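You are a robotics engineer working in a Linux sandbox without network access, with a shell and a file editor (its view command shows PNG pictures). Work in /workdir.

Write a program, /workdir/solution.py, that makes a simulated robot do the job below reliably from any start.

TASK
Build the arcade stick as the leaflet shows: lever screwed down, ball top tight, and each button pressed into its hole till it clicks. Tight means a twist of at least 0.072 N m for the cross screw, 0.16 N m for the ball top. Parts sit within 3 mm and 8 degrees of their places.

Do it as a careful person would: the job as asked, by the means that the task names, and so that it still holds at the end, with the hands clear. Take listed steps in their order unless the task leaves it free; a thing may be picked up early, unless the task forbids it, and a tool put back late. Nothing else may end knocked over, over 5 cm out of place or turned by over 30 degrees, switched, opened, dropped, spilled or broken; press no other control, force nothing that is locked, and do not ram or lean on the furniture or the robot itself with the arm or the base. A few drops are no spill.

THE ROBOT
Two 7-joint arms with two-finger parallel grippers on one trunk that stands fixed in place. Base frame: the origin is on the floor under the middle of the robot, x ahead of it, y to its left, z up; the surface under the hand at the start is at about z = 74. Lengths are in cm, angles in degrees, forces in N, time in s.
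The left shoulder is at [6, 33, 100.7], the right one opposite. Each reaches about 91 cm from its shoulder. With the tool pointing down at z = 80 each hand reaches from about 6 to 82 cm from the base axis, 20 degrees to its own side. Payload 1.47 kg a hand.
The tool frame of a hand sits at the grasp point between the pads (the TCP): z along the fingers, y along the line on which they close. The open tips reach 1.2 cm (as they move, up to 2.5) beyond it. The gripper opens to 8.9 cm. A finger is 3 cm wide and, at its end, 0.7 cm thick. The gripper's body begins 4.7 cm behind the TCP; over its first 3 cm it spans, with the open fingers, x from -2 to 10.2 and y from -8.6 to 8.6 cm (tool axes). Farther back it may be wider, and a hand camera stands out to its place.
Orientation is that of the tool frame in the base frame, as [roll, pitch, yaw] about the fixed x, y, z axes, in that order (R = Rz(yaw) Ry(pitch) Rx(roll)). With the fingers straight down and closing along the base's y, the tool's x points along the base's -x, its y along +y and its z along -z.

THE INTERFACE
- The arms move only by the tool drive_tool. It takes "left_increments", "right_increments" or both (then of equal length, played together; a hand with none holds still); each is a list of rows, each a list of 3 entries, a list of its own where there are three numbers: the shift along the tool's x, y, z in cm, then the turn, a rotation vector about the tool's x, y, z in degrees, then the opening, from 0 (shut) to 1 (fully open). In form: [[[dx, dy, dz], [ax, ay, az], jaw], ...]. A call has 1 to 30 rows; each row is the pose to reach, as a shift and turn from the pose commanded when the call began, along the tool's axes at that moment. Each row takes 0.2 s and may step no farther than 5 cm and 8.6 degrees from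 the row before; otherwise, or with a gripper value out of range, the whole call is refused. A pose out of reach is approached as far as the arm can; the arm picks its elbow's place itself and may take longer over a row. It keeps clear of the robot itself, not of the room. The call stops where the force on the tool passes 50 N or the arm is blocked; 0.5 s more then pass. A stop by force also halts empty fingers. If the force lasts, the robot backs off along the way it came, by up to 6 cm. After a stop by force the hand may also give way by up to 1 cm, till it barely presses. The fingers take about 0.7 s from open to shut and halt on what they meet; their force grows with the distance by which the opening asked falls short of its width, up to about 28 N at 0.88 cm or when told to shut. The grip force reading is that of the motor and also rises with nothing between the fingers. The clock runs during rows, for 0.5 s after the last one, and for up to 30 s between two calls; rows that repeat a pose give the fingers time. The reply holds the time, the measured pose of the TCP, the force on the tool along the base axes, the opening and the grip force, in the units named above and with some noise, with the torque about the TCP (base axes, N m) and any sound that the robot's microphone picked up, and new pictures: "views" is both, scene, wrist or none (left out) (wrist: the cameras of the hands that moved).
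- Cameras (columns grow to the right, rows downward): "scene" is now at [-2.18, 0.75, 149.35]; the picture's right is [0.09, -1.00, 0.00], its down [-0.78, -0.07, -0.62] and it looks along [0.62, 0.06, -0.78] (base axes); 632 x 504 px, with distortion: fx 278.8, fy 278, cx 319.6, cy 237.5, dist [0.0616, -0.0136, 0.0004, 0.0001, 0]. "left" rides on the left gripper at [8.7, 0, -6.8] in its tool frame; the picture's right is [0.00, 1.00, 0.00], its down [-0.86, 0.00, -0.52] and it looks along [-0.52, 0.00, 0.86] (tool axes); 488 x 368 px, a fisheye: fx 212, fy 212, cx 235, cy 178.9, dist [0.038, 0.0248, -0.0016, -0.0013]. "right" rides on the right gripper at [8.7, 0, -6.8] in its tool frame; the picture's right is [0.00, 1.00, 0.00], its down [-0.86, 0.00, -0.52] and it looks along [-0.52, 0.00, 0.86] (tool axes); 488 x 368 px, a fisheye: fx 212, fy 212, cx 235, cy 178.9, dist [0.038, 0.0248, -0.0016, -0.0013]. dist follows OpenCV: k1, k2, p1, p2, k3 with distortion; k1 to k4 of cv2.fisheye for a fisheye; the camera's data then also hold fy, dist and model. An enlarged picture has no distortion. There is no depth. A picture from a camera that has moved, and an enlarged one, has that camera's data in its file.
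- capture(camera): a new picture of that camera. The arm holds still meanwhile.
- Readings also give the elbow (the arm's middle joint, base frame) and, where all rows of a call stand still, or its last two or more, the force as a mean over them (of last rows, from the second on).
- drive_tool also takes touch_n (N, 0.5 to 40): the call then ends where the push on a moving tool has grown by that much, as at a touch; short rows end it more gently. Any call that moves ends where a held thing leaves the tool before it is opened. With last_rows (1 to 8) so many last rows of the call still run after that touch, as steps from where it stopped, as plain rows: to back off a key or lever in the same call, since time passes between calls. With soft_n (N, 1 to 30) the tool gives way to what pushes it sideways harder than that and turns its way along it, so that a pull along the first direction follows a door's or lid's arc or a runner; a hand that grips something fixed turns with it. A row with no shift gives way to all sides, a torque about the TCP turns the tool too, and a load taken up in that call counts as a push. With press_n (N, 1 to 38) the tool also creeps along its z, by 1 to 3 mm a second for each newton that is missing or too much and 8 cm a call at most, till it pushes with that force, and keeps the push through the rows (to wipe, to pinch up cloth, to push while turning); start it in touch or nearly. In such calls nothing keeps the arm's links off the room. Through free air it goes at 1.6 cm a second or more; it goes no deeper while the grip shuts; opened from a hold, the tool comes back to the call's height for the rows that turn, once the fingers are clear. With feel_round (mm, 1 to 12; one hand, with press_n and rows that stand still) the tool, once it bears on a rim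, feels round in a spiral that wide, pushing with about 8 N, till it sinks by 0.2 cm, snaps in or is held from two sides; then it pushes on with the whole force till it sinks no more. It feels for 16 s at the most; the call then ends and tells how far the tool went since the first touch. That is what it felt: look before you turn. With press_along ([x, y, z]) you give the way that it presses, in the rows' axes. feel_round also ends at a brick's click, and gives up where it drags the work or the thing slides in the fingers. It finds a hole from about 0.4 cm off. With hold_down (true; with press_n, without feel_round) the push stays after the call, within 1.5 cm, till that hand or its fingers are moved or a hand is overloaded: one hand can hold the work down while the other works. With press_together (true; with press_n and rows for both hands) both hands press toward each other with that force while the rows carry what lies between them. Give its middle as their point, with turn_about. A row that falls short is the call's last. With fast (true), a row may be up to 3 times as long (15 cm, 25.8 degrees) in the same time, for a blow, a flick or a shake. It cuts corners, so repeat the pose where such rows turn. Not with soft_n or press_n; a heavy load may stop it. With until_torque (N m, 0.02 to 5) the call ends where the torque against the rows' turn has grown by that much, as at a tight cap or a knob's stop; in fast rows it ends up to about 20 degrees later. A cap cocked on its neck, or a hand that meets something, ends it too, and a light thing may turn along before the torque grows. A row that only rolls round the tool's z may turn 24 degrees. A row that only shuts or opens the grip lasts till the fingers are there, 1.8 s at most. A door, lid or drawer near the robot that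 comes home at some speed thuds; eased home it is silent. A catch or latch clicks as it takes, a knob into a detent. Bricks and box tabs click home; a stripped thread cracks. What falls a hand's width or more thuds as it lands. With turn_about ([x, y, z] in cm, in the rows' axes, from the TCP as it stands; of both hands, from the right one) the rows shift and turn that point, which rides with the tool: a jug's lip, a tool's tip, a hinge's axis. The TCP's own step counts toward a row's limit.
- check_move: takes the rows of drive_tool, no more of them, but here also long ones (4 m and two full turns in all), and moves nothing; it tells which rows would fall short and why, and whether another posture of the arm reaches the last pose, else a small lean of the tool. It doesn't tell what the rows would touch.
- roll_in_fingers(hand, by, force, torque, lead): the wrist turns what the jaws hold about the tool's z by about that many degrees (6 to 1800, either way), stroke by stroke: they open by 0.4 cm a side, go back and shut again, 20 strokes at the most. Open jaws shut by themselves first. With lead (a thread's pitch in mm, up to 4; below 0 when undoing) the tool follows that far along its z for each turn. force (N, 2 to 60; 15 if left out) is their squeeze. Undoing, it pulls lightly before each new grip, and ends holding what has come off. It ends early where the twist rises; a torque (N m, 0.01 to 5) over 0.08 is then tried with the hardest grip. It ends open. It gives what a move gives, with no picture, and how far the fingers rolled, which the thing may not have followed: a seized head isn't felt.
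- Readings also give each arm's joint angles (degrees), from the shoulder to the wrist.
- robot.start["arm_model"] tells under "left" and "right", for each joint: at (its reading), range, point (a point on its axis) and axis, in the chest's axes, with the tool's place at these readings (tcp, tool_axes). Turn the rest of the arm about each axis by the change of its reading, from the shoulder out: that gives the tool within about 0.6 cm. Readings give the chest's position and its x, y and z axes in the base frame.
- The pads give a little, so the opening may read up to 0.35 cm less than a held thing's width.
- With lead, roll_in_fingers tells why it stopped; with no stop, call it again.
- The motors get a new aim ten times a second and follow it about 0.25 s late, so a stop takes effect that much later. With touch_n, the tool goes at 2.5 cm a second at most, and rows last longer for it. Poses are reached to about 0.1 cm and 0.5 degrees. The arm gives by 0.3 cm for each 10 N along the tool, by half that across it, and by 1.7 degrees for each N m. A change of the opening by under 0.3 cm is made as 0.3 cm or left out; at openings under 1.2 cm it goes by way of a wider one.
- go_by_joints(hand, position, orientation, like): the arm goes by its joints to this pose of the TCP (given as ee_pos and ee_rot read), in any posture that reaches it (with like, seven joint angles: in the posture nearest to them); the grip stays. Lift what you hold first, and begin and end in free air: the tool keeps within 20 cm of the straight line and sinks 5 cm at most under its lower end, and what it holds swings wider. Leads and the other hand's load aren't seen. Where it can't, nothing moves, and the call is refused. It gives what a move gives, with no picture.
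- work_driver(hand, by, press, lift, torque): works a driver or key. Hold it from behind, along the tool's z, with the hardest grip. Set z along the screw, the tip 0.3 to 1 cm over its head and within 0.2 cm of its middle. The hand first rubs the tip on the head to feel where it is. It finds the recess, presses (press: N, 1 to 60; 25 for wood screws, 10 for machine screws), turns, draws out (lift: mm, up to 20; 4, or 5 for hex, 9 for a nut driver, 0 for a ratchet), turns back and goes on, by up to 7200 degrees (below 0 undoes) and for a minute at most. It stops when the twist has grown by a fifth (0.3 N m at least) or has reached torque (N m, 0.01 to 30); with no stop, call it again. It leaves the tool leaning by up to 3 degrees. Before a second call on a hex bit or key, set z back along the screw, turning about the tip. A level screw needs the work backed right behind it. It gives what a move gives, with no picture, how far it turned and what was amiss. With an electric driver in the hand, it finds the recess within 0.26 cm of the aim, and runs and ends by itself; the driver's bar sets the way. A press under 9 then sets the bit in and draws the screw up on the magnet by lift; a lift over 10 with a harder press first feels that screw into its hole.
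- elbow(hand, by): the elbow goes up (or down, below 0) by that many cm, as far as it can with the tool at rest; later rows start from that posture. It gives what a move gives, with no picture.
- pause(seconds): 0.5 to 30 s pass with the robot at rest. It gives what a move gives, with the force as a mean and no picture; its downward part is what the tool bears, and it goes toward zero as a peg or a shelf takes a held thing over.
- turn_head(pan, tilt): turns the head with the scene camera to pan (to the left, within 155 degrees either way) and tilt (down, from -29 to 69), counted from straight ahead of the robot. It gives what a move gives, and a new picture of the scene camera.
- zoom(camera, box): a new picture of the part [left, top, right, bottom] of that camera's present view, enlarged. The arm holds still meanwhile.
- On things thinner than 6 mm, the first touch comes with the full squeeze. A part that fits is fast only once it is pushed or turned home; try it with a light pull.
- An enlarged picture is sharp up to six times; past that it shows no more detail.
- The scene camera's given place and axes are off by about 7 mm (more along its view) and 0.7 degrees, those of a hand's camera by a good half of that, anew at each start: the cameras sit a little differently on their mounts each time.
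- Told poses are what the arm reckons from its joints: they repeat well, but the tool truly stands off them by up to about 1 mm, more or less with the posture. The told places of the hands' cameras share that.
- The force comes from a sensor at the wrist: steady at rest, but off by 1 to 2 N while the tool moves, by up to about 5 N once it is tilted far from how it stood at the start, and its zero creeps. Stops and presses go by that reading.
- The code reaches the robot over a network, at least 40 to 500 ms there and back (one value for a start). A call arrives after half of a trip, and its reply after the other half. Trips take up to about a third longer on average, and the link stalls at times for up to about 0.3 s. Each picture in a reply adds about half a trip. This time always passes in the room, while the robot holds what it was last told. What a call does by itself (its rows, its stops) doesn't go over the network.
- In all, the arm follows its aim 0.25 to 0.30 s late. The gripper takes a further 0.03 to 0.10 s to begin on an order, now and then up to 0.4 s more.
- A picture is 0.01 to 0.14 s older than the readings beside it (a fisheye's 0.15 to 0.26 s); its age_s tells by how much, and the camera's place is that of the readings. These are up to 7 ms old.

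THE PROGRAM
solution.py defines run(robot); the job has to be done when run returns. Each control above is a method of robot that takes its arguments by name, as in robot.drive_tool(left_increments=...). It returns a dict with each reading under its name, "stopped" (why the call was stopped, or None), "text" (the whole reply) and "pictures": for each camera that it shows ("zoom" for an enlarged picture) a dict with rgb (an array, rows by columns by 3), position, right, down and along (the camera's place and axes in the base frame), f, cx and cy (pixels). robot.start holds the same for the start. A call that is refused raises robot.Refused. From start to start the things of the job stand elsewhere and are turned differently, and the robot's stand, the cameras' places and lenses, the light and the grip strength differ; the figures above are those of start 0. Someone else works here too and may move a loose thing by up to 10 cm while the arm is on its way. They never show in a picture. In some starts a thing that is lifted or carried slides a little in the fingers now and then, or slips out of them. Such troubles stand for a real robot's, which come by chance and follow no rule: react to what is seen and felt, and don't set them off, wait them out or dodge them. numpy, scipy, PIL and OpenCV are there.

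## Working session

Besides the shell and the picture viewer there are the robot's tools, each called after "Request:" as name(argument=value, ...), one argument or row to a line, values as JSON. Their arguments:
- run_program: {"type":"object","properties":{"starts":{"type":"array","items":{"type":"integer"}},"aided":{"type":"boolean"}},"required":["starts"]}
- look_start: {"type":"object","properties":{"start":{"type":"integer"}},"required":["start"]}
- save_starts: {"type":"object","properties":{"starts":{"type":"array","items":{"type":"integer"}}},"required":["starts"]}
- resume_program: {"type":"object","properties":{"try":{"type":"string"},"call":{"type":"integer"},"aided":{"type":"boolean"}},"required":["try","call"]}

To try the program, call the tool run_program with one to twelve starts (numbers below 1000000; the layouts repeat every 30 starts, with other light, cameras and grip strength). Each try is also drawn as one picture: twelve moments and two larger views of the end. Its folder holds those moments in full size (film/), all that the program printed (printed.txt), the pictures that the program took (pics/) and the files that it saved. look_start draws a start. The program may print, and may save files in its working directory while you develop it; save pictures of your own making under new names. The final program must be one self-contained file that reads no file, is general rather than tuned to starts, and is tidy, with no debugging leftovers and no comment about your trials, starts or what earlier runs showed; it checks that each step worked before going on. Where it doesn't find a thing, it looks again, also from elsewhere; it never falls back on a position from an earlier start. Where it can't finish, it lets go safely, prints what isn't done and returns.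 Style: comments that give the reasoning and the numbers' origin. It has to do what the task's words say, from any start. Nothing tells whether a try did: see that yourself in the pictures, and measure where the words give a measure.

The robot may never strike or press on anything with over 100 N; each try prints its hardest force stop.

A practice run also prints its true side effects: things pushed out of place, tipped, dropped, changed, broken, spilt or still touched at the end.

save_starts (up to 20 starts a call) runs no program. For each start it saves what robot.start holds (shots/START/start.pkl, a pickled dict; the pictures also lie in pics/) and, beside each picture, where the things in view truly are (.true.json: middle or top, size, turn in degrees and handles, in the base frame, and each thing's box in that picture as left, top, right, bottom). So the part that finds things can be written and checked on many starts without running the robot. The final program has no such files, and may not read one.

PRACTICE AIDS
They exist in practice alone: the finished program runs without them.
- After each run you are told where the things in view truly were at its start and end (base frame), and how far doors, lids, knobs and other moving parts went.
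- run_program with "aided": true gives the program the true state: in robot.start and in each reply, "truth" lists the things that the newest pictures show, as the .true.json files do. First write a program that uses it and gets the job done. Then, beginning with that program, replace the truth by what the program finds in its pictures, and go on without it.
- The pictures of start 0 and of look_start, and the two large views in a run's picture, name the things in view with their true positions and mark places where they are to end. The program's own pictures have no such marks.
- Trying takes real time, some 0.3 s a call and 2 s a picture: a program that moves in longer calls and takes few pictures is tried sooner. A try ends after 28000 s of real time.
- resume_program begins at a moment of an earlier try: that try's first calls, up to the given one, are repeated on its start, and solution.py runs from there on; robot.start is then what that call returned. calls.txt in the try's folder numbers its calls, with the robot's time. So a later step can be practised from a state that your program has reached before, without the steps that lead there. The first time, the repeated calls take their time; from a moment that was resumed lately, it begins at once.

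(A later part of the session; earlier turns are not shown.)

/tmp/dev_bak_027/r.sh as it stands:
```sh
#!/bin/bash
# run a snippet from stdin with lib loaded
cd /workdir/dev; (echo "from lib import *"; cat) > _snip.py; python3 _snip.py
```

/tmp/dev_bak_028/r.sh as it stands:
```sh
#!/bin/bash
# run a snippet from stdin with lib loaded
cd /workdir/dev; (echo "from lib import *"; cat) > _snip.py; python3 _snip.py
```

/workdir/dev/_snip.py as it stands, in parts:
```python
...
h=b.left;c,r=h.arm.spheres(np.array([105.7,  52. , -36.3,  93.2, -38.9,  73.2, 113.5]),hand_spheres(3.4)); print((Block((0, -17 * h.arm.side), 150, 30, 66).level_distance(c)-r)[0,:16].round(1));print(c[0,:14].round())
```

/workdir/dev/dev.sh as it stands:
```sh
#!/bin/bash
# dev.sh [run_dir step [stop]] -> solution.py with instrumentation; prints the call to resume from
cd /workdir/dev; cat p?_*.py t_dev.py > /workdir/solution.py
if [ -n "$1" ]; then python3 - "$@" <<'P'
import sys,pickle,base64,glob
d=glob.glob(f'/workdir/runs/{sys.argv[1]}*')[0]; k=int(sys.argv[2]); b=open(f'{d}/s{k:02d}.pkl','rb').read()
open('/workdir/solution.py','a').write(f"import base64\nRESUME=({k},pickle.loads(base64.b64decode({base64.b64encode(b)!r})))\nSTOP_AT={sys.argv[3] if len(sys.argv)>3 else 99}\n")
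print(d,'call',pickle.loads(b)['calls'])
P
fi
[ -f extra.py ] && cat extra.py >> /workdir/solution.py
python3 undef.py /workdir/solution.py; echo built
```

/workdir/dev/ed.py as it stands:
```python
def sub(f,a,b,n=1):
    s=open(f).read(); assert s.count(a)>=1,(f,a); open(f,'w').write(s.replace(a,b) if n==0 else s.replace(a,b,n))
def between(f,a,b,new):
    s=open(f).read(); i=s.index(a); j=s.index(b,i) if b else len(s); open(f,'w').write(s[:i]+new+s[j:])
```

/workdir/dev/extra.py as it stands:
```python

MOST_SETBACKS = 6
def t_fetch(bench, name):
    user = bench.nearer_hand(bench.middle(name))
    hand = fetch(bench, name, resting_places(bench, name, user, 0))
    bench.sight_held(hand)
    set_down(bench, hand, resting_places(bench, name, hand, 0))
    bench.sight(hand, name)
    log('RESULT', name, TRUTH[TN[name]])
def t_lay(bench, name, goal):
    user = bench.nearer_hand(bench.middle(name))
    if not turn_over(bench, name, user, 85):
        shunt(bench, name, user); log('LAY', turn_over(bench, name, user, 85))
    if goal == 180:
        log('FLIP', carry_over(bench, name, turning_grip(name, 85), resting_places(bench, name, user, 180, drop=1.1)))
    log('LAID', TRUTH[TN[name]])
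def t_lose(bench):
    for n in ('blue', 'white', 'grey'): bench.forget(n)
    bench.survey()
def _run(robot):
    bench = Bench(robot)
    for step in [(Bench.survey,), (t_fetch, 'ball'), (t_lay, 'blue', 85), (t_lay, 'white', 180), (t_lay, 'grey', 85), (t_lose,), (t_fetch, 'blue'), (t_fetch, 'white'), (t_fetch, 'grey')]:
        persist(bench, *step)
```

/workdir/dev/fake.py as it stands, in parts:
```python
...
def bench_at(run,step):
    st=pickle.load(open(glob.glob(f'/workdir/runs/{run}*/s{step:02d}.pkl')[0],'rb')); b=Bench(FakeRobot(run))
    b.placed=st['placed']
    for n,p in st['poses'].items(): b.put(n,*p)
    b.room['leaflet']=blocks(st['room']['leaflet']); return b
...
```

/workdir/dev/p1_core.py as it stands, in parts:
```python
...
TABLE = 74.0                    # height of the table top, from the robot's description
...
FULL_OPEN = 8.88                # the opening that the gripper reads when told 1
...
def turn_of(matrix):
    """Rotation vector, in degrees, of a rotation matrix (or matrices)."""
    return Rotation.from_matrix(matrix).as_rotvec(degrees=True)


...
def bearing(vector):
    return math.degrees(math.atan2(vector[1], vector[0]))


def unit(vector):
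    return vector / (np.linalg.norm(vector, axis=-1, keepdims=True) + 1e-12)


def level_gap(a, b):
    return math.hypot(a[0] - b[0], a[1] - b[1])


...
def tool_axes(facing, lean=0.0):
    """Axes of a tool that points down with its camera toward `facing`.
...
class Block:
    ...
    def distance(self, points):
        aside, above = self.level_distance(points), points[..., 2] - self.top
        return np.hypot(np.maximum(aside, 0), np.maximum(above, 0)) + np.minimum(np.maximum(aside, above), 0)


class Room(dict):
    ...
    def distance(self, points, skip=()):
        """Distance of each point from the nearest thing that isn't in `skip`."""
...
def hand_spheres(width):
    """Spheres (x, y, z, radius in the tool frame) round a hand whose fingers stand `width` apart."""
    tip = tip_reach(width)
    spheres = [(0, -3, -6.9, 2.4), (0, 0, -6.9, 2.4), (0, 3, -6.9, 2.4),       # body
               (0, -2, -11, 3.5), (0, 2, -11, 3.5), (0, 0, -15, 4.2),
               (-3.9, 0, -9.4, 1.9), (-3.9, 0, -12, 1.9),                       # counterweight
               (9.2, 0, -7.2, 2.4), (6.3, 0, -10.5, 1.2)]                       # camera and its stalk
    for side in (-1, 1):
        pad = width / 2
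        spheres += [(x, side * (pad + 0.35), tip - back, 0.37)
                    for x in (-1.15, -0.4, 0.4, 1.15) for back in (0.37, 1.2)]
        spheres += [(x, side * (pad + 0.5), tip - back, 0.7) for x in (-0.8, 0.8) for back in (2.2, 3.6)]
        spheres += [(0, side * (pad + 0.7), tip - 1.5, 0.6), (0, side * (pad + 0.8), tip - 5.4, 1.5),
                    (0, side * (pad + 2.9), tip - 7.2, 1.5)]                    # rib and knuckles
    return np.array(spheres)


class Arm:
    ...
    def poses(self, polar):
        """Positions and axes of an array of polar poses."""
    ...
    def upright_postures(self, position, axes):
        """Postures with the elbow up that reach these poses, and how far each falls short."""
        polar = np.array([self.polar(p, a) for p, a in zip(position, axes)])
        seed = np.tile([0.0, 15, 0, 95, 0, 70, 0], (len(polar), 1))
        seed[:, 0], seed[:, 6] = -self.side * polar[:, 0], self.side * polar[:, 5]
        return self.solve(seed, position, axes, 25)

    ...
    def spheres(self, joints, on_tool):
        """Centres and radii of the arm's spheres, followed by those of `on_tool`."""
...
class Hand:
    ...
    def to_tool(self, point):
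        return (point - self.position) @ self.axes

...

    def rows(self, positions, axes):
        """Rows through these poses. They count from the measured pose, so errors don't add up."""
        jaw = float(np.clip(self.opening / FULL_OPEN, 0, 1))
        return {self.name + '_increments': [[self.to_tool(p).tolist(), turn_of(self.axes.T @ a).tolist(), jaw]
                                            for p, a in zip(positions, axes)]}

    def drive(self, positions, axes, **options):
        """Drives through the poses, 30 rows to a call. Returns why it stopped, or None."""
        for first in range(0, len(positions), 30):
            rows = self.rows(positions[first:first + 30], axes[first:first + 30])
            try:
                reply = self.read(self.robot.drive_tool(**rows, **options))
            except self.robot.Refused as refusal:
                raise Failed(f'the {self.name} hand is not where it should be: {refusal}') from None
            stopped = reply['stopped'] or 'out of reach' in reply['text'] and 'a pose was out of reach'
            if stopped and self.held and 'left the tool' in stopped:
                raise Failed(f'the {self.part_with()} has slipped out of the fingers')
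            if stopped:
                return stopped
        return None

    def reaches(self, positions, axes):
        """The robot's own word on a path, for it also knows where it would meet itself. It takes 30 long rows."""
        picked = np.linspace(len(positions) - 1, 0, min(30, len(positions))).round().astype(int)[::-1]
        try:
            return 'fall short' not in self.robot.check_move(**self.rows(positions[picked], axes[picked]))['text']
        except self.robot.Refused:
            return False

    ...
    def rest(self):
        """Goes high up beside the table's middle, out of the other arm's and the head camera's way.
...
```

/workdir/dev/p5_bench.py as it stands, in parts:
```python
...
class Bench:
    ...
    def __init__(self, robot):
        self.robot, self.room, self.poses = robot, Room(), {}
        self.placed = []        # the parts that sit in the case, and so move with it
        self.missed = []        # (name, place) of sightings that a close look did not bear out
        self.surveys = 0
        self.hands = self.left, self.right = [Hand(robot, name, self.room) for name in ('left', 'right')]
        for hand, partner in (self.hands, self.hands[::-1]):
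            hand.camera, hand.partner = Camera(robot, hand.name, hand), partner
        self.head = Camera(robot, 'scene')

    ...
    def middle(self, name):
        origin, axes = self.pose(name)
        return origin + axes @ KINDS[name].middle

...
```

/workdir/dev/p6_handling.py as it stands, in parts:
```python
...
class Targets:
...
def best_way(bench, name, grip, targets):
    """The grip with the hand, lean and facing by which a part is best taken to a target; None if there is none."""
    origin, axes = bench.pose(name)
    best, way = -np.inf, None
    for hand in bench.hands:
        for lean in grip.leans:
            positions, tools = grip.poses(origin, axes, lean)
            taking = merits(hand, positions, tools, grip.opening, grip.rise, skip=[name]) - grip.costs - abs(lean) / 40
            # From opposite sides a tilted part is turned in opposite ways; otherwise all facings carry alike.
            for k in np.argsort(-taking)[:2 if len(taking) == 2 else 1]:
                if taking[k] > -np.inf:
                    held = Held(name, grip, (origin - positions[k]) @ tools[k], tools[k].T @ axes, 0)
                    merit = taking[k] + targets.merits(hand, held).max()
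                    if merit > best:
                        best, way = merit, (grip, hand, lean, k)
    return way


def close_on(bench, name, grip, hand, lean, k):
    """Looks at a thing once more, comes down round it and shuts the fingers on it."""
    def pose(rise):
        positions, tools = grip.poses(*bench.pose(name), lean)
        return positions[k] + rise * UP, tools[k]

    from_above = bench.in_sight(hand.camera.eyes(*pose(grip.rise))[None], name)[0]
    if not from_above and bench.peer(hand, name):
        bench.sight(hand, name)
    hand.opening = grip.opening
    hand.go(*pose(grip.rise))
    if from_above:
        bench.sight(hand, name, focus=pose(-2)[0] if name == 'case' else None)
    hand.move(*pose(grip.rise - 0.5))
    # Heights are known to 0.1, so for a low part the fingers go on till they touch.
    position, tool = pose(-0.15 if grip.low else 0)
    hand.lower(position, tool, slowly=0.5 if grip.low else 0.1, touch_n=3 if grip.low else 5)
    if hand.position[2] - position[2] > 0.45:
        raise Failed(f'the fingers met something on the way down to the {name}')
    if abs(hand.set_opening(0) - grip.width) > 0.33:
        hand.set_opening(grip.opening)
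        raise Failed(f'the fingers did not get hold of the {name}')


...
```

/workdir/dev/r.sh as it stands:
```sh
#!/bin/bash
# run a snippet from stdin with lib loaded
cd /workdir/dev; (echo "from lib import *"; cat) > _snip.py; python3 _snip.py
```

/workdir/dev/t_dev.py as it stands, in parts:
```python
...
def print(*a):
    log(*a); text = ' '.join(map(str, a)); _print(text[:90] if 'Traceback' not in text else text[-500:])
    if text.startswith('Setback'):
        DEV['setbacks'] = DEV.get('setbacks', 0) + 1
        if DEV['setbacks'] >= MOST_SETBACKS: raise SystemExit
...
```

```bash
cd /workdir && for s in 100 105 111; do echo == $s; grep -c " short " runs/034_start$s/log.txt; grep " short " runs/034_start$s/log.txt | sed 's/.*short \(check_move\|drive_tool\).*: the\(.*\); short by.*/\1 \2/' | cut -c1-100 | sort | uniq -c | sort -rn | head -5;  grep "STEP\|Setback\|grip \|!!\|afar\|REST\|FLIP\|LAY" runs/034_start$s/log.txt | cut -c1-75 | sed 's/ at \[.*//; s/(real.*//; s/^\[\([0-9]*\) [0-9]*s\] */\1 /; s/ w [0-9.]*//' | tr '\n' ';' | cut -c1-1800; echo; done
```

```text
== 100
90
     40 check_move  arm would meet the robot's body
      4 check_move  arm is stretched
      1 [65 51s]  short check_move  27, 28, 29, 30 (row 25: joint 7 at its end (1 is at the shoulder); short
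      1 [64 51s]  short check_move  27, 28, 29, 30 (row 20: joint 7 at its end (1 is at the shoulder); short
      1 [63 51s]  short check_move  27, 28, 29, 30 (row 26: joint 7 at its end (1 is at the shoulder); short
0 STEP survey ;10 joints from afar left;122 joints from afar right;166 STEP t_fetch ball ;217 grip ball l lean 35 reach 68;245 grip ball r lean -40 reach 50;312 grip ball r lean 0 reach 49;322 STEP t_lay blue 85 ;329 grip blue r lean 45 reach 57;347 STEP t_lay white 180 ;354 grip white l lean 45 reach 75;378 grip white r lean -25 reach 42;392 FLIP True;392 STEP t_lay grey 85 ;399 grip grey r lean 45 reach 66;413 STEP t_lose ;529 STEP t_fetch blue ;536 grip blue r lean -40 reach 60;552 grip blue l lean 0 reach 37;562 STEP t_fetch white ;574 grip white r lean -20 reach 42;587 grip white r lean 0 reach 61;597 STEP t_fetch grey ;604 grip grey r lean -40 reach 45;617 grip grey r lean 0 reach 43;

== 105
214
    108 check_move  arm would meet the robot's body
      9 check_move  arm is stretched
      1 [967 1399s]  short check_move 27, 28, 29, 30 (row 23: joint 7 at its end (1 is at the shoulder); sho
      1 [965 1399s]  short check_move 27, 28, 29, 30 (row 23: joint 7 at its end (1 is at the shoulder); sho
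      1 [963 1399s]  short check_move 7, 28, 29, 30 (row 26: joint 7 at its end (1 is at the shoulder); shor
0 STEP survey ;8 joints from afar left;16 joints from afar right;146 joints from afar right;186 STEP t_fetch ball ;205 grip ball l lean 0 reach 69;233 grip ball r lean -20 reach 62;291 grip ball r lean 0 reach 48;301 STEP t_lay blue 85 ;310 grip blue l lean 45 reach 63;327 STEP t_lay white 180 ;334 grip white r lean 45 reach 57;355 grip white r lean 55 reach 45;369 FLIP True;369 STEP t_lay grey 85 ;402 grip grey l lean -35 reach 26;402 Setback: the left hand finds no clear way.;577 grip grey l lean -35 reach 26;577 Setback: the left hand finds no clear way.;683 grip grey l lean -35 reach 63;696 joints from afar left;700 STEP t_lose ;914 STEP t_fetch blue ;923 grip blue l lean -40 reach 54;939 grip blue r lean 0 reach 40;949 STEP t_fetch white ;957 grip white r lean 55 reach 47;958 Setback: the white cannot be carried to its place.;1089 joints from afar left;1174 grip white r lean 55 reach 47;1174 Setback: the fingers met something on the way down to the whit;1378 grip white r lean 55 reach 47;1379 Setback: the white cannot be carried to its place.;1507 joints from afar left;1592 grip white r lean 55 reach 47;1592 Setback: the fingers met something on the way down to the whit;

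== 111
187
    143 check_move  arm would meet the robot's body
      1 [73 71s]  short check_move  27, 28, 29, 30 (row 25: joint 7 at its end (1 is at the shoulder); short
      1 [72 71s]  short check_move  27, 28, 29, 30 (row 21: joint 7 at its end (1 is at the shoulder); short
      1 [71 71s]  short check_move  27, 28, 29, 30 (row 27: joint 7 at its end (1 is at the shoulder); short
      1 [70 71s]  short check_move  27, 28, 29, 30 (row 22: joint 7 at its end (1 is at the shoulder); short
0 STEP survey ;8 joints from afar left;16 joints from afar right;132 joints from afar right;173 STEP t_fetch ball ;184 grip ball l lean 20 reach 59;211 grip ball r lean 45 reach 49;212 Setback: the ball cannot be carried to its place.;386 grip ball l lean -40 reach 41;470 grip ball r lean 0 reach 50;480 STEP t_lay blue 85 ;488 grip blue r lean -25 reach 72;502 STEP t_lay white 180 ;513 grip white l lean 45 reach 78;564 grip white r lean -40 reach 40;578 FLIP True;578 STEP t_lay grey 85 ;585 grip grey r lean 45 reach 67;599 STEP t_lose ;706 STEP t_fetch blue ;719 joints from afar left;726 grip blue r lean 40 reach 37;739 grip blue r lean 0 reach 34;749 STEP t_fetch white ;756 grip white r lean 55 reach 40;757 Setback: the white cannot be carried to its place.;882 grip white r lean 55 reach 40;883 Setback: the white cannot be carried to its place.;1004 joints from afar left;1012 grip white r lean 55 reach 40;1013 Setback: the white cannot be carried to its place.;1136 grip white r lean 55 reach 40;1161 grip white l lean -40 reach 49;1174 grip white l lean 0 reach 50;1184 STEP t_fetch grey ;1193 grip grey r lean -40 reach 38;1210 grip grey l lean 0 reach 37;
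```

```bash
cd /workdir && grep " short " runs/034_start100/log.txt | awk 'NR<=12 || NR%9==0' | cut -c1-200; grep -c "short drive" runs/034*/log.txt; grep "meet the robot" runs/034*/log.txt | sed 's/.*(row \([0-9]*\):.*short by \([0-9.]*\) cm and \([0-9.]*\).*/\1 \2 \3/' | awk 'NR%12==0' | tr '\n' ';' | cut -c1-900
```

```text
[1 0s]  short check_move  26, 27, 28, 29, 30 (row 26: the arm would meet the robot's body; short by 0.5 cm and 112.0 degrees; another posture of the arm reaches the last pose)
[2 0s]  short check_move  26, 27, 28, 29, 30 (row 26: the arm would meet the robot's body; short by 0.5 cm and 113.0 degrees; another posture of the arm reaches the last pose)
[3 0s]  short check_move  26, 27, 28, 29, 30 (row 26: the arm would meet the robot's body; short by 0.4 cm and 111.0 degrees; another posture of the arm reaches the last pose)
[4 0s]  short check_move  26, 27, 28, 29, 30 (row 26: the arm would meet the robot's body; short by 0.9 cm and 106.0 degrees; another posture of the arm reaches the last pose)
[5 0s]  short check_move  26, 27, 28, 29, 30 (row 26: the arm would meet the robot's body; short by 0.4 cm and 111.0 degrees; another posture of the arm reaches the last pose)
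[6 0s]  short check_move  row 27, 28, 29, 30 (row 27: the arm would meet the robot's body; short by 0.3 cm and 106.0 degrees; another posture of the arm reaches the last pose)
[7 0s]  short check_move  26, 27, 28, 29, 30 (row 26: the arm would meet the robot's body; short by 0.7 cm and 106.0 degrees; another posture of the arm reaches the last pose)
[52 51s]  short check_move 27, 28, 29, 30 (row 26: joint 7 at its end (1 is at the shoulder); short by 0.1 cm and 21.0 degrees; another posture of the arm reaches the last pose)
[53 51s]  short check_move 27, 28, 29, 30 (row 23: joint 7 at its end (1 is at the shoulder); short by 0.4 cm and 23.0 degrees; another posture of the arm reaches the last pose)
[54 51s]  short check_move 27, 28, 29, 30 (row 22: joint 7 at its end (1 is at the shoulder); short by 0.4 cm and 27.0 degrees; another posture of the arm reaches the last pose)
[55 51s]  short check_move  27, 28, 29, 30 (row 21: joint 7 at its end (1 is at the shoulder); short by 0.0 cm and 7.0 degrees; another posture of the arm reaches the last pose)
[56 51s]  short check_move  27, 28, 29, 30 (row 26: joint 7 at its end (1 is at the shoulder); short by 0.6 cm and 0.0 degrees; another posture of the arm reaches the last pose)
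[62 51s]  short check_move  27, 28, 29, 30 (row 21: joint 7 at its end (1 is at the shoulder); short by 0.0 cm and 7.0 degrees; another posture of the arm reaches the last pose)
[118 106s]  short check_move hort: row 28, 29, 30 (row 28: the arm would meet the robot's body; short by 0.6 cm and 94.0 degrees; another posture of the arm reaches the last pose)
[189 225s]  short check_move  short: row 25, 26, 27, 28, 29, 30 (row 25: the arm is stretched; short by 0.2 cm and 303.0 degrees; another posture of the arm reaches the last pose)
[198 225s]  short check_move 27, 28, 29, 30 (row 24: joint 7 at its end (1 is at the shoulder); short by 0.0 cm and 72.0 degrees; another posture of the arm reaches the last pose)
[207 225s]  short check_move 27, 28, 29, 30 (row 23: joint 7 at its end (1 is at the shoulder); short by 0.0 cm and 72.0 degrees; another posture of the arm reaches the last pose)
[263 323s]  short check_move , 26, 27, 28, 29, 30 (row 22: the arm would meet the robot's body; short by 0.2 cm and 31.0 degrees; another posture of the arm reaches the last pose)
[272 323s]  short check_move , 26, 27, 28, 29, 30 (row 22: the arm would meet the robot's body; short by 0.2 cm and 31.0 degrees; another posture of the arm reaches the last pose)
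[281 323s]  short check_move 4, 26, 27, 28, 29, 30 (row 24: the arm would meet the robot's body; short by 0.6 cm and 3.0 degrees; another posture of the arm reaches the last pose)
[290 323s]  short check_move 4, 26, 27, 28, 29, 30 (row 24: the arm would meet the robot's body; short by 0.6 cm and 3.0 degrees; another posture of the arm reaches the last pose)
runs/034_start100/log.txt:0
runs/034_start105/log.txt:0
runs/034_start111/log.txt:0
28 0.7 89.0;24 0.1 35.0;26 2.1 3.0;26 0.3 108.0;23 0.0 37.0;24 0.8 54.0;22 0.2 43.0;23 0.0 67.0;23 0.0 65.0;30 0.2 64.0;23 0.0 78.0;30 0.2 62.0;26 0.3 108.0;21 0.2 95.0;20 0.2 66.0;22 0.1 20.0;28 0.0 69.0;26 0.2 45.0;24 0.5 1.0;24 1.3 6.0;24 0.0 99.0;23 0.0 92.0;30 0.2 62.0;29 0.4 64.0;
```

```bash
cd /workdir && tail -8 runs/034_start105/log.txt | cut -c1-200; grep -n "^\[95[0-9] " runs/034_start105/log.txt | cut -c1-200; grep -n "^\[75[0-9] " runs/034_start111/log.txt | cut -c1-200;  ls runs/034_start105/film | tail -4; python3 -c "
from PIL import Image
im=Image.open('/workdir/runs/034_start105/film.png'); print(im.size)"
```

```text
[1574 2326s]  inspect first screw [60.87 20.35 74.35] True #112 q 0.48 err [ 0.1  -0.16  0.09] tilt 80.0/80
[1583 2342s]  inspect second screw [57.1  14.5  74.35] True #114 q 0.48 err [ 0.04 -0.06  0.03] tilt 80.0/79
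[1583 2342s]  survey ['grey err [ 0.03 -0.12  0.12] tilt 85.0/85']
[1590 2365s]  sight r white #115 q 0.90 err [-0.01  0.1  -0.06] tilt 180.0/180
[1592 2369s]   lower touch off [0.06 0.08 0.48] F [-1.1  1.8  1.5]
[1592 2369s]  grip white r lean 55 reach 47 w 3.96 at [ 52.22 -22.3   77.83]
[1592 2369s] Setback: the fingers met something on the way down to the white.
[1592 2369s] END real 2327
261:[954 1389s]  sight r white #68 q 0.87 err [ 0.06  0.03 -0.08] tilt 180.0/180
262:[957 1394s]  grip white r lean 55 reach 47 w 2.31 at [ 51.87 -22.67  77.42]
263:[958 1397s]  set down [ 51.9  -22.62  81.31]
264:[958 1397s] Setback: the white cannot be carried to its place.
279:[753 1246s]  sight r white #53 q 0.83 err [ 0.02 -0.01  0.05] tilt 180.0/180
280:[756 1253s]  grip white r lean 55 reach 40 w 2.31 at [36.84 -7.62 77.44]
281:[757 1255s]  set down [36.86 -7.62 81.46]
282:[757 1255s] Setback: the white cannot be carried to its place.
08_1153s.png
09_1577s.png
10_1942s.png
11_2369s.png
(1280, 1000)
```

```bash
cd /workdir/dev && python3 -c "
from PIL import Image
im=Image.open('/workdir/runs/034_start105/film.png').crop((0,540,1280,1000)); im.save('/tmp/a.png')" && ls ../runs/034_start105/s*.pkl | tail -1 && ./r.sh <<'E'
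from fake import *
b=bench_at('034_start105',7); name='white'; h=b.right
print(b.poses['white'][0],b.poses['case'][0])
p=np.array([52.22,-22.3,77.83]); o=b.middle('white')
f=bearing(np.array([51.2,-23.7,0])-p); A=tool_axes(f,55); j=h.arm.upright_postures(p[None],A[None])[0]; print(f,j.round())
c,r=h.arm.spheres(j,hand_spheres(3.96)); d=b.room.distance(c,['white'])[0]-r; k=np.argsort(d)[:4]; print(k-14,d[k],c[0,k]); print(np.sort(c[0,:,2]-TABLE-r)[:3])
E
```

```text
../runs/034_start105/s07.pkl
[ 50.777 -23.873  77.231] [69.299 -4.091 79.2  ]
-126.07601155636853 [[ 27.  56.  -2.  71. -22. 102. 156.]]
[6 7 0 3] [0.657 0.68  1.345 1.63 ] [[ 58.071 -14.269  80.027]
 [ 59.326 -12.547  81.518]
 [ 57.973 -19.498  81.788]
 [ 59.142 -16.195  84.139]]
[1.331 1.331 1.807]
```

View /tmp/a.png

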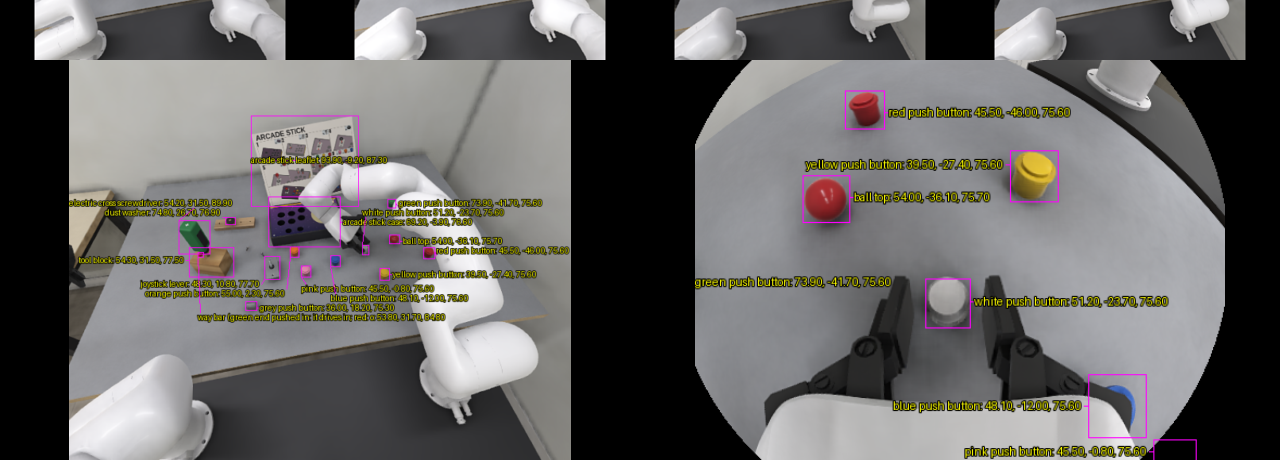

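```bash
cd /workdir/dev && python3 - <<'E'
from ed import *
sub('p1_core.py','''               (-3.9, 0, -9.4, 1.9), (-3.9, 0, -12, 1.9),                       # counterweight
''','')
sub('p1_core.py','''        pad = width / 2
        spheres += [(x, side * (pad + 0.35)''','''        pad = width / 2
        spheres += [(-3.8, side * 1.5, z, 2.1) for z in (-9.4, -12)]            # counterweight
        spheres += [(x, side * (pad + 0.35)''')
between('p1_core.py','    def rows(self, positions, axes):','    def drive(self','''    def rows(self, positions, spins):
        """Rows through these positions. They count from the measured pose, so errors don't add up."""
        jaw = float(np.clip(self.opening / FULL_OPEN, 0, 1))
        return {self.name + '_increments': [[self.to_tool(p).tolist(), s.tolist(), jaw] for p, s in zip(positions, spins)]}

''')
sub('p1_core.py','rows = self.rows(positions[first:first + 30], axes[first:first + 30])','rows = self.rows(positions[first:first + 30], turn_of(self.axes.T @ axes[first:first + 30]))')
sub('p1_core.py','''        picked = np.linspace(''','''        spins = turn_of(self.axes.T @ axes)
        for before, spin in zip(spins[:-1], spins[1:]):
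            if np.linalg.norm(spin - before) > 180:     # past half a turn it has to be told to go on the same way
                spin -= 360 * unit(spin)
        picked = np.linspace(''')
sub('p1_core.py','self.rows(positions[picked], axes[picked])','self.rows(positions[picked], spins[picked])')
sub('p5_bench.py','''        self.surveys = 0
''','''        self.gripped = []       # the pose of the tool at each try to take something
        self.surveys = 0
''')
sub('p6_handling.py','''            # From opposite sides''','''            for place, tool in bench.gripped:       # if the part is still here, that way has not worked
                taking -= (level_gap(place, origin) < 3) * np.exp(-np.linalg.norm(turn_of(tool.T @ tools), axis=1) / 30)
            # From opposite sides''')
sub('p6_handling.py','''    from_above = bench.in_sight''','''    bench.gripped.append(pose(0))
    from_above = bench.in_sight''')
E
mv extra.py /tmp/extra_turn.py; python3 test_plan.py 2 60 | tail -1; ./dev.sh; cp -r /workdir/dev /tmp/dev_bak_035
```

```text
Counter({(True, True): 58, (False, True): 2}) 10.309082984924316
built
```

Request:
run_program(
  starts=[130,135,141,138,139,140,142,143],
  aided=true,
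)

```text
start 130: the program ran to its end; ended at 1312 s after 722 calls; force stops 0; side effects: none; picture: runs/035_start130/film.png
truly, at the start (base frame, cm): arcade stick case middle [52.9, -5.6, 76.6], turned -109.0 degrees; joystick lever middle [53.6, 21.2, 77.7], turned 152.0 degrees; dust washer middle [75.9, 22.0, 76.9], turned -78.0 degrees; ball top middle [74.5, 34.7, 75.6], turned 37.0 degrees; pink push button middle [37.9, -32.7, 75.6], turned -60.0 degrees; white push button middle [48.0, -30.5, 75.6], turned 48.0 degrees; green push button middle [67.2, -35.1, 75.6], turned -30.0 degrees; blue push button middle [64.3, -26.3, 75.6], turned 92.0 degrees; red push button middle [57.1, -42.9, 75.6], turned 107.0 degrees; grey push button middle [72.8, -26.9, 75.6], turned -121.0 degrees; orange push button middle [58.9, -50.6, 75.6], turned -6.0 degrees; yellow push button middle [54.1, -27.6, 75.6], turned 17.0 degrees; electric cross screwdriver middle [51.4, 34.7, 89.9], turned -105.0 degrees; way bar (green end pushed in: it drives in; red: o middle [50.9, 34.8, 84.8], slid to 0.5 (shut -0.5, open 0.5); electric cross screwdriver shaft middle [51.4, 34.7, 79.5], turned to -0.0 degrees (shut 0.0, open 360.0); tool block middle [51.5, 34.6, 77.5], turned -105.0 degrees
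truly, at the end (base frame, cm): arcade stick case middle [53.3, -6.0, 76.6], turned -112.0 degrees; joystick lever middle [56.4, 1.5, 79.9], turned 68.0 degrees; dust washer middle [56.4, 1.5, 80.0], turned -52.0 degrees; cross screw middle [59.5, 0.2, 79.0], turned 9.0 degrees; ball top middle [56.4, 1.5, 84.3], turned -119.0 degrees; pink push button middle [47.2, -13.9, 78.4], turned -48.0 degrees; white push button middle [58.1, -11.2, 78.4], turned 68.0 degrees; green push button middle [51.1, -15.9, 78.4], turned 26.0 degrees; blue push button middle [49.1, -5.7, 78.4], turned 71.0 degrees; red push button middle [53.0, -7.8, 78.4], turned 142.0 degrees; grey push button middle [56.5, -15.3, 78.4], turned -62.0 degrees; orange push button middle [48.7, -10.0, 78.4], turned 58.0 degrees; yellow push button middle [52.6, -12.0, 78.4], turned 111.0 degrees; electric cross screwdriver middle [51.6, 34.7, 89.9], turned -105.0 degrees; way bar (green end pushed in: it drives in; red: o middle [51.0, 34.9, 84.9], slid to 0.5 (shut -0.5, open 0.5); electric cross screwdriver shaft middle [51.4, 34.7, 79.5], turned to -4639.0 degrees (shut 0.0, open 360.0)
truly, parts that move: way bar (green end pushed in: it drives in; red: o slides from -5 (shut) to 5 (open) mm: 5 at the start, 5 to 5 on the way, 5 at the end; electric cross screwdriver shaft turns from 0 (shut) to 360 (open) degrees: -0 at the start, -4639 to -0 on the way, -4639 at the end
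The arcade stick is built.

start 135: the program ran to its end; ended at 1799 s after 803 calls; force stops 0; side effects: stick tools power is still touched; picture: runs/035_start135/film.png
truly, at the start (base frame, cm): arcade stick case middle [69.2, -3.9, 76.6], turned 91.0 degrees; joystick lever middle [48.3, 10.8, 77.7], turned 94.0 degrees; dust washer middle [74.8, 26.7, 76.9], turned -94.0 degrees; cross screw middle [56.7, 14.4, 74.4], turned -152.0 degrees; ball top middle [74.8, 38.1, 75.6], turned 139.0 degrees; pink push button middle [45.5, -0.8, 75.6], turned -108.0 degrees; white push button middle [64.2, -30.5, 75.6], turned -67.0 degrees; green push button middle [73.9, -41.7, 75.6], turned 17.0 degrees; blue push button middle [49.9, -12.5, 75.6], turned 145.0 degrees; red push button middle [45.5, -46.0, 75.6], turned 65.0 degrees; grey push button middle [37.7, -21.7, 75.6], turned -153.0 degrees; orange push button middle [55.0, 2.4, 75.6], turned -115.0 degrees; yellow push button middle [39.5, -27.4, 75.6], turned -38.0 degrees; electric cross screwdriver middle [54.2, 31.5, 89.9], turned -108.0 degrees; way bar (green end pushed in: it drives in; red: o middle [53.8, 31.7, 84.8], slid to 0.5 (shut -0.5, open 0.5); electric cross screwdriver shaft middle [54.3, 31.5, 79.5], turned to -0.0 degrees (shut 0.0, open 360.0)
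truly, at the end (base frame, cm): arcade stick case middle [52.4, -0.3, 76.6], turned 69.0 degrees; joystick lever middle [49.4, -7.8, 79.9], turned 69.0 degrees; dust washer middle [74.8, 26.7, 76.9], turned -94.0 degrees; cross screw middle [52.9, -1.5, 79.5], turned -142.0 degrees; ball top middle [74.8, 38.1, 75.6], turned 139.0 degrees; pink push button middle [39.1, 23.9, 75.6], turned -93.0 degrees; white push button middle [64.2, -30.5, 75.6], turned -67.0 degrees; green push button middle [73.9, -41.7, 75.6], turned 17.0 degrees; blue push button middle [54.1, -23.9, 75.6], turned 126.0 degrees; red push button middle [45.5, -46.0, 75.6], turned 65.0 degrees; grey push button middle [37.7, -21.7, 75.6], turned -153.0 degrees; orange push button middle [39.1, 35.9, 75.6], turned -76.0 degrees; yellow push button middle [39.5, -27.4, 75.6], turned -38.0 degrees; electric cross screwdriver middle [52.4, -9.3, 98.3], turned 39.0 degrees; way bar (green end pushed in: it drives in; red: o middle [52.8, -9.8, 93.3], slid to 0.5 (shut -0.5, open 0.5); electric cross screwdriver shaft middle [52.6, -9.5, 87.9], turned to -43537.0 degrees (shut 0.0, open 360.0)
truly, parts that move: way bar (green end pushed in: it drives in; red: o slides from -5 (shut) to 5 (open) mm: 5 at the start, 5 to 5 on the way, 5 at the end; electric cross screwdriver shaft turns from 0 (shut) to 360 (open) degrees: -0 at the start, -43537 to -0 on the way, -43537 at the end
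Setback: the second screw could not be driven home.
Setback: the second screw could not be driven home.
Setback: the driver does not sit in the fingers as it should.

start 141: the program ran to its end; ended at 1364 s after 770 calls; force stops 0; side effects: none; picture: runs/035_start141/film.png
truly, at the start (base frame, cm): arcade stick case middle [61.3, -1.7, 76.6], turned -88.0 degrees; joystick lever middle [82.1, 38.5, 77.7], turned -122.0 degrees; dust washer middle [70.1, 24.2, 76.9], turned -78.0 degrees; ball top middle [65.5, 34.7, 75.6], turned 81.0 degrees; pink push button middle [65.9, -22.5, 75.6], turned -178.0 degrees; white push button middle [45.1, -35.9, 75.6], turned 41.0 degrees; green push button middle [63.0, -35.2, 75.6], turned 26.0 degrees; blue push button middle [75.0, -9.2, 75.6], turned -71.0 degrees; red push button middle [52.0, -29.4, 75.6], turned -135.0 degrees; grey push button middle [73.3, -20.1, 75.6], turned -45.0 degrees; orange push button middle [46.0, -10.3, 75.6], turned -150.0 degrees; yellow push button middle [75.9, -1.4, 75.6], turned 5.0 degrees; electric cross screwdriver middle [56.3, 30.0, 89.9], turned -57.0 degrees; way bar (green end pushed in: it drives in; red: o middle [56.0, 29.8, 84.8], slid to 0.5 (shut -0.5, open 0.5); electric cross screwdriver shaft middle [56.4, 30.1, 79.5], turned to -0.0 degrees (shut 0.0, open 360.0); tool block middle [56.4, 30.1, 77.5], turned -57.0 degrees
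truly, at the end (base frame, cm): arcade stick case middle [61.4, -1.9, 76.6], turned -89.0 degrees; joystick lever middle [61.4, 6.2, 79.9], turned -90.0 degrees; dust washer middle [61.4, 6.3, 80.0], turned -73.0 degrees; cross screw middle [64.8, 6.3, 79.0], turned 143.0 degrees; ball top middle [61.4, 6.2, 84.3], turned -34.0 degrees; pink push button middle [58.8, -11.5, 78.4], turned -180.0 degrees; white push button middle [67.9, -4.8, 78.4], turned 78.0 degrees; green push button middle [63.2, -11.9, 78.4], turned 101.0 degrees; blue push button middle [57.4, -3.1, 78.4], turned -52.0 degrees; red push button middle [61.8, -3.7, 78.4], turned -107.0 degrees; grey push button middle [67.9, -9.3, 78.4], turned 90.0 degrees; orange push button middle [58.7, -7.3, 78.4], turned -149.0 degrees; yellow push button middle [63.1, -7.7, 78.4], turned -37.0 degrees; electric cross screwdriver middle [56.5, 30.2, 89.9], turned -57.0 degrees; way bar (green end pushed in: it drives in; red: o middle [56.0, 29.9, 84.9], slid to 0.5 (shut -0.5, open 0.5); electric cross screwdriver shaft middle [56.3, 30.1, 79.5], turned to -4791.3 degrees (shut 0.0, open 360.0)
truly, parts that move: way bar (green end pushed in: it drives in; red: o slides from -5 (shut) to 5 (open) mm: 5 at the start, 5 to 5 on the way, 5 at the end; electric cross screwdriver shaft turns from 0 (shut) to 360 (open) degrees: -0 at the start, -4791.3 to -0 on the way, -4791.3 at the end
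Setback: the first screw is not where it was.
The arcade stick is built.

start 138: the program ran to its end; ended at 1226 s after 744 calls; force stops 0; side effects: none; picture: runs/035_start138/film.png
truly, at the start (base frame, cm): arcade stick case middle [61.5, 9.2, 76.6], turned -88.0 degrees; joystick lever middle [42.4, 12.3, 77.7], turned 5.0 degrees; dust washer middle [67.5, 38.2, 76.9], turned -83.0 degrees; cross screw middle [52.2, 28.1, 74.3], turned -78.0 degrees; ball top middle [76.1, 40.5, 75.7], turned -164.0 degrees; pink push button middle [72.3, -17.9, 75.6], turned 82.0 degrees; white push button middle [55.0, -14.0, 75.6], turned -80.0 degrees; green push button middle [55.4, -33.7, 75.6], turned -33.0 degrees; blue push button middle [60.9, -10.6, 75.6], turned 75.0 degrees; red push button middle [71.7, -28.4, 75.6], turned 121.0 degrees; grey push button middle [59.3, -21.3, 75.6], turned 9.0 degrees; orange push button middle [79.2, -22.9, 75.6], turned 66.0 degrees; yellow push button middle [75.0, -0.3, 75.6], turned 99.0 degrees; electric cross screwdriver middle [44.1, 36.0, 89.9], turned -63.0 degrees; way bar (green end pushed in: it drives in; red: o middle [43.7, 35.7, 84.8], slid to 0.5 (shut -0.5, open 0.5); electric cross screwdriver shaft middle [44.1, 36.0, 79.5], turned to -0.0 degrees (shut 0.0, open 360.0)
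truly, at the end (base frame, cm): arcade stick case middle [60.4, 9.4, 76.6], turned -86.0 degrees; joystick lever middle [60.0, 17.5, 79.9], turned 94.0 degrees; dust washer middle [60.0, 17.5, 80.0], turned -62.0 degrees; ball top middle [60.0, 17.5, 84.3], turned -168.0 degrees; pink push button middle [58.2, -0.3, 78.4], turned 120.0 degrees; white push button middle [67.0, 6.8, 78.4], turned -47.0 degrees; green push button middle [62.6, -0.5, 78.4], turned 47.0 degrees; blue push button middle [56.5, 8.0, 78.4], turned 62.0 degrees; red push button middle [60.9, 7.6, 78.4], turned 152.0 degrees; grey push button middle [67.3, 2.3, 78.4], turned 67.0 degrees; orange push button middle [58.0, 3.8, 78.4], turned 96.0 degrees; yellow push button middle [62.4, 3.7, 78.4], turned 29.0 degrees; electric cross screwdriver middle [44.5, 35.9, 89.9], turned -63.0 degrees; way bar (green end pushed in: it drives in; red: o middle [43.9, 35.7, 84.9], slid to 0.5 (shut -0.5, open 0.5); electric cross screwdriver shaft middle [44.2, 35.9, 79.5], turned to -4613.2 degrees (shut 0.0, open 360.0); tool block middle [44.1, 36.0, 77.5], turned -63.0 degrees
truly, parts that move: way bar (green end pushed in: it drives in; red: o slides from -5 (shut) to 5 (open) mm: 5 at the start, 5 to 5 on the way, 5 at the end; electric cross screwdriver shaft turns from 0 (shut) to 360 (open) degrees: -0 at the start, -4613.2 to -0 on the way, -4613.2 at the end
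The arcade stick is built.

start 139: the program ran to its end; ended at 1276 s after 759 calls; force stops 0; side effects: none; picture: runs/035_start139/film.png
truly, at the start (base frame, cm): arcade stick case middle [52.3, 1.4, 76.6], turned -4.0 degrees; joystick lever middle [47.5, 23.2, 77.7], turned -131.0 degrees; dust washer middle [73.3, 23.7, 76.9], turned -93.0 degrees; cross screw middle [74.4, 36.0, 74.3], turned 133.0 degrees; ball top middle [58.3, 24.0, 75.7], turned -116.0 degrees; pink push button middle [42.1, -24.4, 75.6], turned 55.0 degrees; white push button middle [48.6, -21.2, 75.6], turned 164.0 degrees; green push button middle [57.3, -24.6, 75.6], turned -113.0 degrees; blue push button middle [61.4, -13.2, 75.6], turned 32.0 degrees; red push button middle [65.2, -21.3, 75.6], turned 89.0 degrees; grey push button middle [61.5, -30.5, 75.6], turned -75.0 degrees; orange push button middle [78.5, -32.6, 75.6], turned -156.0 degrees; yellow push button middle [68.1, -15.2, 75.6], turned 45.0 degrees; electric cross screwdriver middle [58.4, 35.1, 89.9], turned -99.0 degrees; way bar (green end pushed in: it drives in; red: o middle [58.0, 35.1, 84.8], slid to 0.5 (shut -0.5, open 0.5); tool block middle [58.5, 35.0, 77.5], turned -99.0 degrees
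truly, at the end (base frame, cm): arcade stick case middle [52.3, 1.4, 76.6], turned -4.0 degrees; joystick lever middle [44.2, 2.1, 79.9], turned 176.0 degrees; dust washer middle [44.2, 2.0, 80.0], turned -112.0 degrees; ball top middle [44.2, 2.1, 84.3], turned -84.0 degrees; pink push button middle [61.7, -2.0, 78.4], turned 69.0 degrees; white push button middle [55.7, 7.6, 78.4], turned -171.0 degrees; green push button middle [62.4, 2.4, 78.4], turned -100.0 degrees; blue push button middle [53.3, -2.7, 78.4], turned 45.0 degrees; red push button middle [54.1, 1.7, 78.4], turned 116.0 degrees; grey push button middle [60.2, 7.3, 78.4], turned -49.0 degrees; orange push button middle [57.5, -1.7, 78.4], turned -97.0 degrees; yellow push button middle [58.2, 2.6, 78.4], turned 68.0 degrees; electric cross screwdriver middle [58.3, 34.9, 89.9], turned -100.0 degrees; way bar (green end pushed in: it drives in; red: o middle [57.8, 35.0, 84.8], slid to 0.5 (shut -0.5, open 0.5); electric cross screwdriver shaft middle [58.4, 35.0, 79.5], turned to -4661.4 degrees (shut 0.0, open 360.0); tool block middle [58.5, 35.0, 77.5], turned -99.0 degrees
truly, parts that move: way bar (green end pushed in: it drives in; red: o slides from -5 (shut) to 5 (open) mm: 5 at the start, 5 to 5 on the way, 5 at the end; electric cross screwdriver shaft turns from 0 (shut) to 360 (open) degrees: -0 at the start, -4661.4 to -0 on the way, -4661.4 at the end
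The arcade stick is built.

start 140: the program ran to its end; ended at 1427 s after 753 calls; force stops 0; side effects: none; picture: runs/035_start140/film.png
truly, at the start (base frame, cm): arcade stick case middle [50.1, 5.2, 76.6], turned 7.0 degrees; joystick lever middle [56.3, 20.9, 77.7], turned 89.0 degrees; dust washer middle [74.9, 32.6, 76.9], turned -81.0 degrees; ball top middle [71.2, 17.7, 75.7], turned 38.0 degrees; pink push button middle [70.3, -25.0, 75.6], turned 18.0 degrees; white push button middle [75.8, -16.9, 75.6], turned -176.0 degrees; green push button middle [49.5, -42.5, 75.6], turned -180.0 degrees; blue push button middle [47.8, -25.6, 75.6], turned -71.0 degrees; red push button middle [54.0, -30.0, 75.6], turned -132.0 degrees; grey push button middle [46.7, -33.0, 75.6], turned -163.0 degrees; orange push button middle [62.9, -12.1, 75.6], turned -136.0 degrees; yellow push button middle [68.1, -31.2, 75.6], turned 164.0 degrees; electric cross screwdriver middle [54.0, 32.5, 89.9], turned -65.0 degrees; way bar (green end pushed in: it drives in; red: o middle [53.5, 32.3, 84.8], slid to 0.5 (shut -0.5, open 0.5); electric cross screwdriver shaft middle [54.0, 32.5, 79.5], turned to -0.0 degrees (shut 0.0, open 360.0); tool block middle [54.1, 32.5, 77.5], turned -65.0 degrees
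truly, at the end (base frame, cm): arcade stick case middle [50.1, 5.2, 76.6], turned 7.0 degrees; joystick lever middle [42.0, 4.4, 79.9], turned 7.0 degrees; dust washer middle [42.0, 4.4, 80.0], turned -102.0 degrees; ball top middle [42.0, 4.4, 84.3], turned 22.0 degrees; pink push button middle [59.9, 3.6, 78.4], turned 54.0 degrees; white push button middle [52.3, 11.9, 78.4], turned -138.0 degrees; green push button middle [59.8, 8.0, 78.4], turned -131.0 degrees; blue push button middle [51.7, 1.4, 78.4], turned -13.0 degrees; red push button middle [51.8, 5.8, 78.4], turned -97.0 degrees; grey push button middle [56.7, 12.5, 78.4], turned -126.0 degrees; orange push button middle [55.8, 3.1, 78.4], turned -86.0 degrees; yellow push button middle [55.6, 7.5, 78.4], turned -144.0 degrees; electric cross screwdriver middle [54.2, 32.6, 89.9], turned -65.0 degrees; way bar (green end pushed in: it drives in; red: o middle [53.7, 32.3, 84.9], slid to 0.5 (shut -0.5, open 0.5); electric cross screwdriver shaft middle [54.0, 32.5, 79.5], turned to -4652.9 degrees (shut 0.0, open 360.0); tool block middle [54.0, 32.5, 77.5], turned -65.0 degrees
truly, parts that move: way bar (green end pushed in: it drives in; red: o slides from -5 (shut) to 5 (open) mm: 5 at the start, 5 to 5 on the way, 5 at the end; electric cross screwdriver shaft turns from 0 (shut) to 360 (open) degrees: -0 at the start, -4652.9 to -0 on the way, -4652.9 at the end
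The arcade stick is built.

start 142: the program ran to its end; ended at 1343 s after 770 calls; force stops 0; side effects: none; picture: runs/035_start142/film.png
truly, at the start (base frame, cm): arcade stick case middle [59.5, 6.6, 76.6], turned -178.0 degrees; joystick lever middle [64.3, 21.5, 77.7], turned -75.0 degrees; dust washer middle [74.6, 28.9, 76.9], turned -89.0 degrees; ball top middle [73.4, 44.0, 75.7], turned 44.0 degrees; pink push button middle [65.2, -40.4, 75.6], turned -71.0 degrees; white push button middle [61.8, -29.2, 75.6], turned -38.0 degrees; green push button middle [60.5, -10.9, 75.6], turned -127.0 degrees; blue push button middle [69.0, -7.4, 75.6], turned 5.0 degrees; red push button middle [77.9, -33.0, 75.6], turned 73.0 degrees; grey push button middle [41.6, -4.8, 75.6], turned -180.0 degrees; orange push button middle [83.9, -27.6, 75.6], turned 159.0 degrees; yellow push button middle [64.1, -22.0, 75.6], turned -179.0 degrees; electric cross screwdriver middle [56.6, 35.9, 89.9], turned -82.0 degrees; way bar (green end pushed in: it drives in; red: o middle [56.2, 35.8, 84.8], slid to 0.5 (shut -0.5, open 0.5); tool block middle [56.7, 35.9, 77.5], turned -82.0 degrees
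truly, at the end (base frame, cm): arcade stick case middle [53.4, 7.3, 76.6], turned -179.0 degrees; joystick lever middle [61.5, 7.3, 79.9], turned -179.0 degrees; dust washer middle [61.5, 7.3, 80.0], turned -88.0 degrees; cross screw middle [61.5, 10.7, 79.0], turned 150.0 degrees; cross screw middle [61.6, 3.9, 79.0], turned 19.0 degrees; ball top middle [61.5, 7.3, 84.3], turned 6.0 degrees; pink push button middle [43.8, 9.9, 78.4], turned -35.0 degrees; white push button middle [50.5, 0.8, 78.4], turned -9.0 degrees; green push button middle [43.4, 5.5, 78.4], turned -127.0 degrees; blue push button middle [52.1, 11.3, 78.4], turned 37.0 degrees; red push button middle [51.6, 6.9, 78.4], turned 117.0 degrees; grey push button middle [46.0, 0.8, 78.4], turned 133.0 degrees; orange push button middle [48.0, 10.0, 78.4], turned -126.0 degrees; yellow push button middle [47.6, 5.6, 78.4], turned -160.0 degrees; electric cross screwdriver middle [56.9, 35.9, 89.9], turned -82.0 degrees; way bar (green end pushed in: it drives in; red: o middle [56.3, 35.8, 84.9], slid to 0.5 (shut -0.5, open 0.5)
truly, parts that move: way bar (green end pushed in: it drives in; red: o slides from -5 (shut) to 5 (open) mm: 5 at the start, 5 to 5 on the way, 5 at the end; electric cross screwdriver shaft turns from 0 (shut) to 360 (open) degrees: -0 at the start, -4597.7 to -0 on the way, -4597.7 at the end
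The arcade stick is built.

start 143: the program ran to its end; ended at 1173 s after 687 calls; force stops 0; side effects: none; picture: runs/035_start143/film.png
truly, at the start (base frame, cm): arcade stick case middle [49.8, -0.6, 76.6], turned 6.0 degrees; joystick lever middle [53.9, 23.3, 77.7], turned -74.0 degrees; dust washer middle [69.0, 25.5, 76.9], turned -89.0 degrees; ball top middle [71.8, 37.2, 75.7], turned -142.0 degrees; pink push button middle [58.0, -16.3, 75.6], turned -59.0 degrees; white push button middle [87.7, -28.7, 75.6], turned -152.0 degrees; green push button middle [60.0, -24.6, 75.6], turned 21.0 degrees; blue push button middle [52.3, -27.9, 75.6], turned 0.0 degrees; red push button middle [72.5, -8.2, 75.6], turned 125.0 degrees; grey push button middle [64.4, -15.1, 75.6], turned 132.0 degrees; orange push button middle [71.8, 4.1, 75.6], turned 163.0 degrees; yellow push button middle [46.2, -31.0, 75.6], turned 97.0 degrees; electric cross screwdriver middle [59.0, 35.8, 89.9], turned -67.0 degrees; way bar (green end pushed in: it drives in; red: o middle [58.5, 35.6, 84.8], slid to 0.5 (shut -0.5, open 0.5); tool block middle [59.0, 35.8, 77.5], turned -67.0 degrees; screw holder middle [69.0, 24.1, 75.6], turned -89.0 degrees
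truly, at the end (base frame, cm): arcade stick case middle [49.8, -0.5, 76.6], turned 6.0 degrees; joystick lever middle [41.8, -1.3, 79.9], turned -174.0 degrees; dust washer middle [41.8, -1.3, 80.0], turned -97.0 degrees; ball top middle [71.8, 37.2, 75.7], turned -142.0 degrees; pink push button middle [58.0, -16.3, 75.6], turned -59.0 degrees; white push button middle [87.7, -28.7, 75.6], turned -152.0 degrees; green push button middle [60.0, -24.6, 75.6], turned 21.0 degrees; blue push button middle [52.3, -27.9, 75.6], turned 0.0 degrees; red push button middle [72.5, -8.2, 75.6], turned 125.0 degrees; grey push button middle [64.4, -15.1, 75.6], turned 132.0 degrees; orange push button middle [71.8, 4.1, 75.6], turned 163.0 degrees; yellow push button middle [46.2, -31.0, 75.6], turned 97.0 degrees; electric cross screwdriver shaft middle [59.0, 35.8, 79.5], turned to -4671.5 degrees (shut 0.0, open 360.0); tool block middle [59.0, 35.8, 77.5], turned -67.0 degrees; way bar (green end pushed in: it drives in; red: o middle [58.6, 35.7, 84.9], slid to 0.5 (shut -0.5, open 0.5); screw holder middle [69.0, 24.1, 75.6], turned -89.0 degrees
truly, parts that move: way bar (green end pushed in: it drives in; red: o slides from -5 (shut) to 5 (open) mm: 5 at the start, 5 to 5 on the way, 5 at the end; electric cross screwdriver shaft turns from 0 (shut) to 360 (open) degrees: -0 at the start, -4671.5 to -0 on the way, -4671.5 at the end
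Setback: the lever would not go in.
Setback: the case is nowhere to be seen.
Setback: the left arm would come down on something.
```

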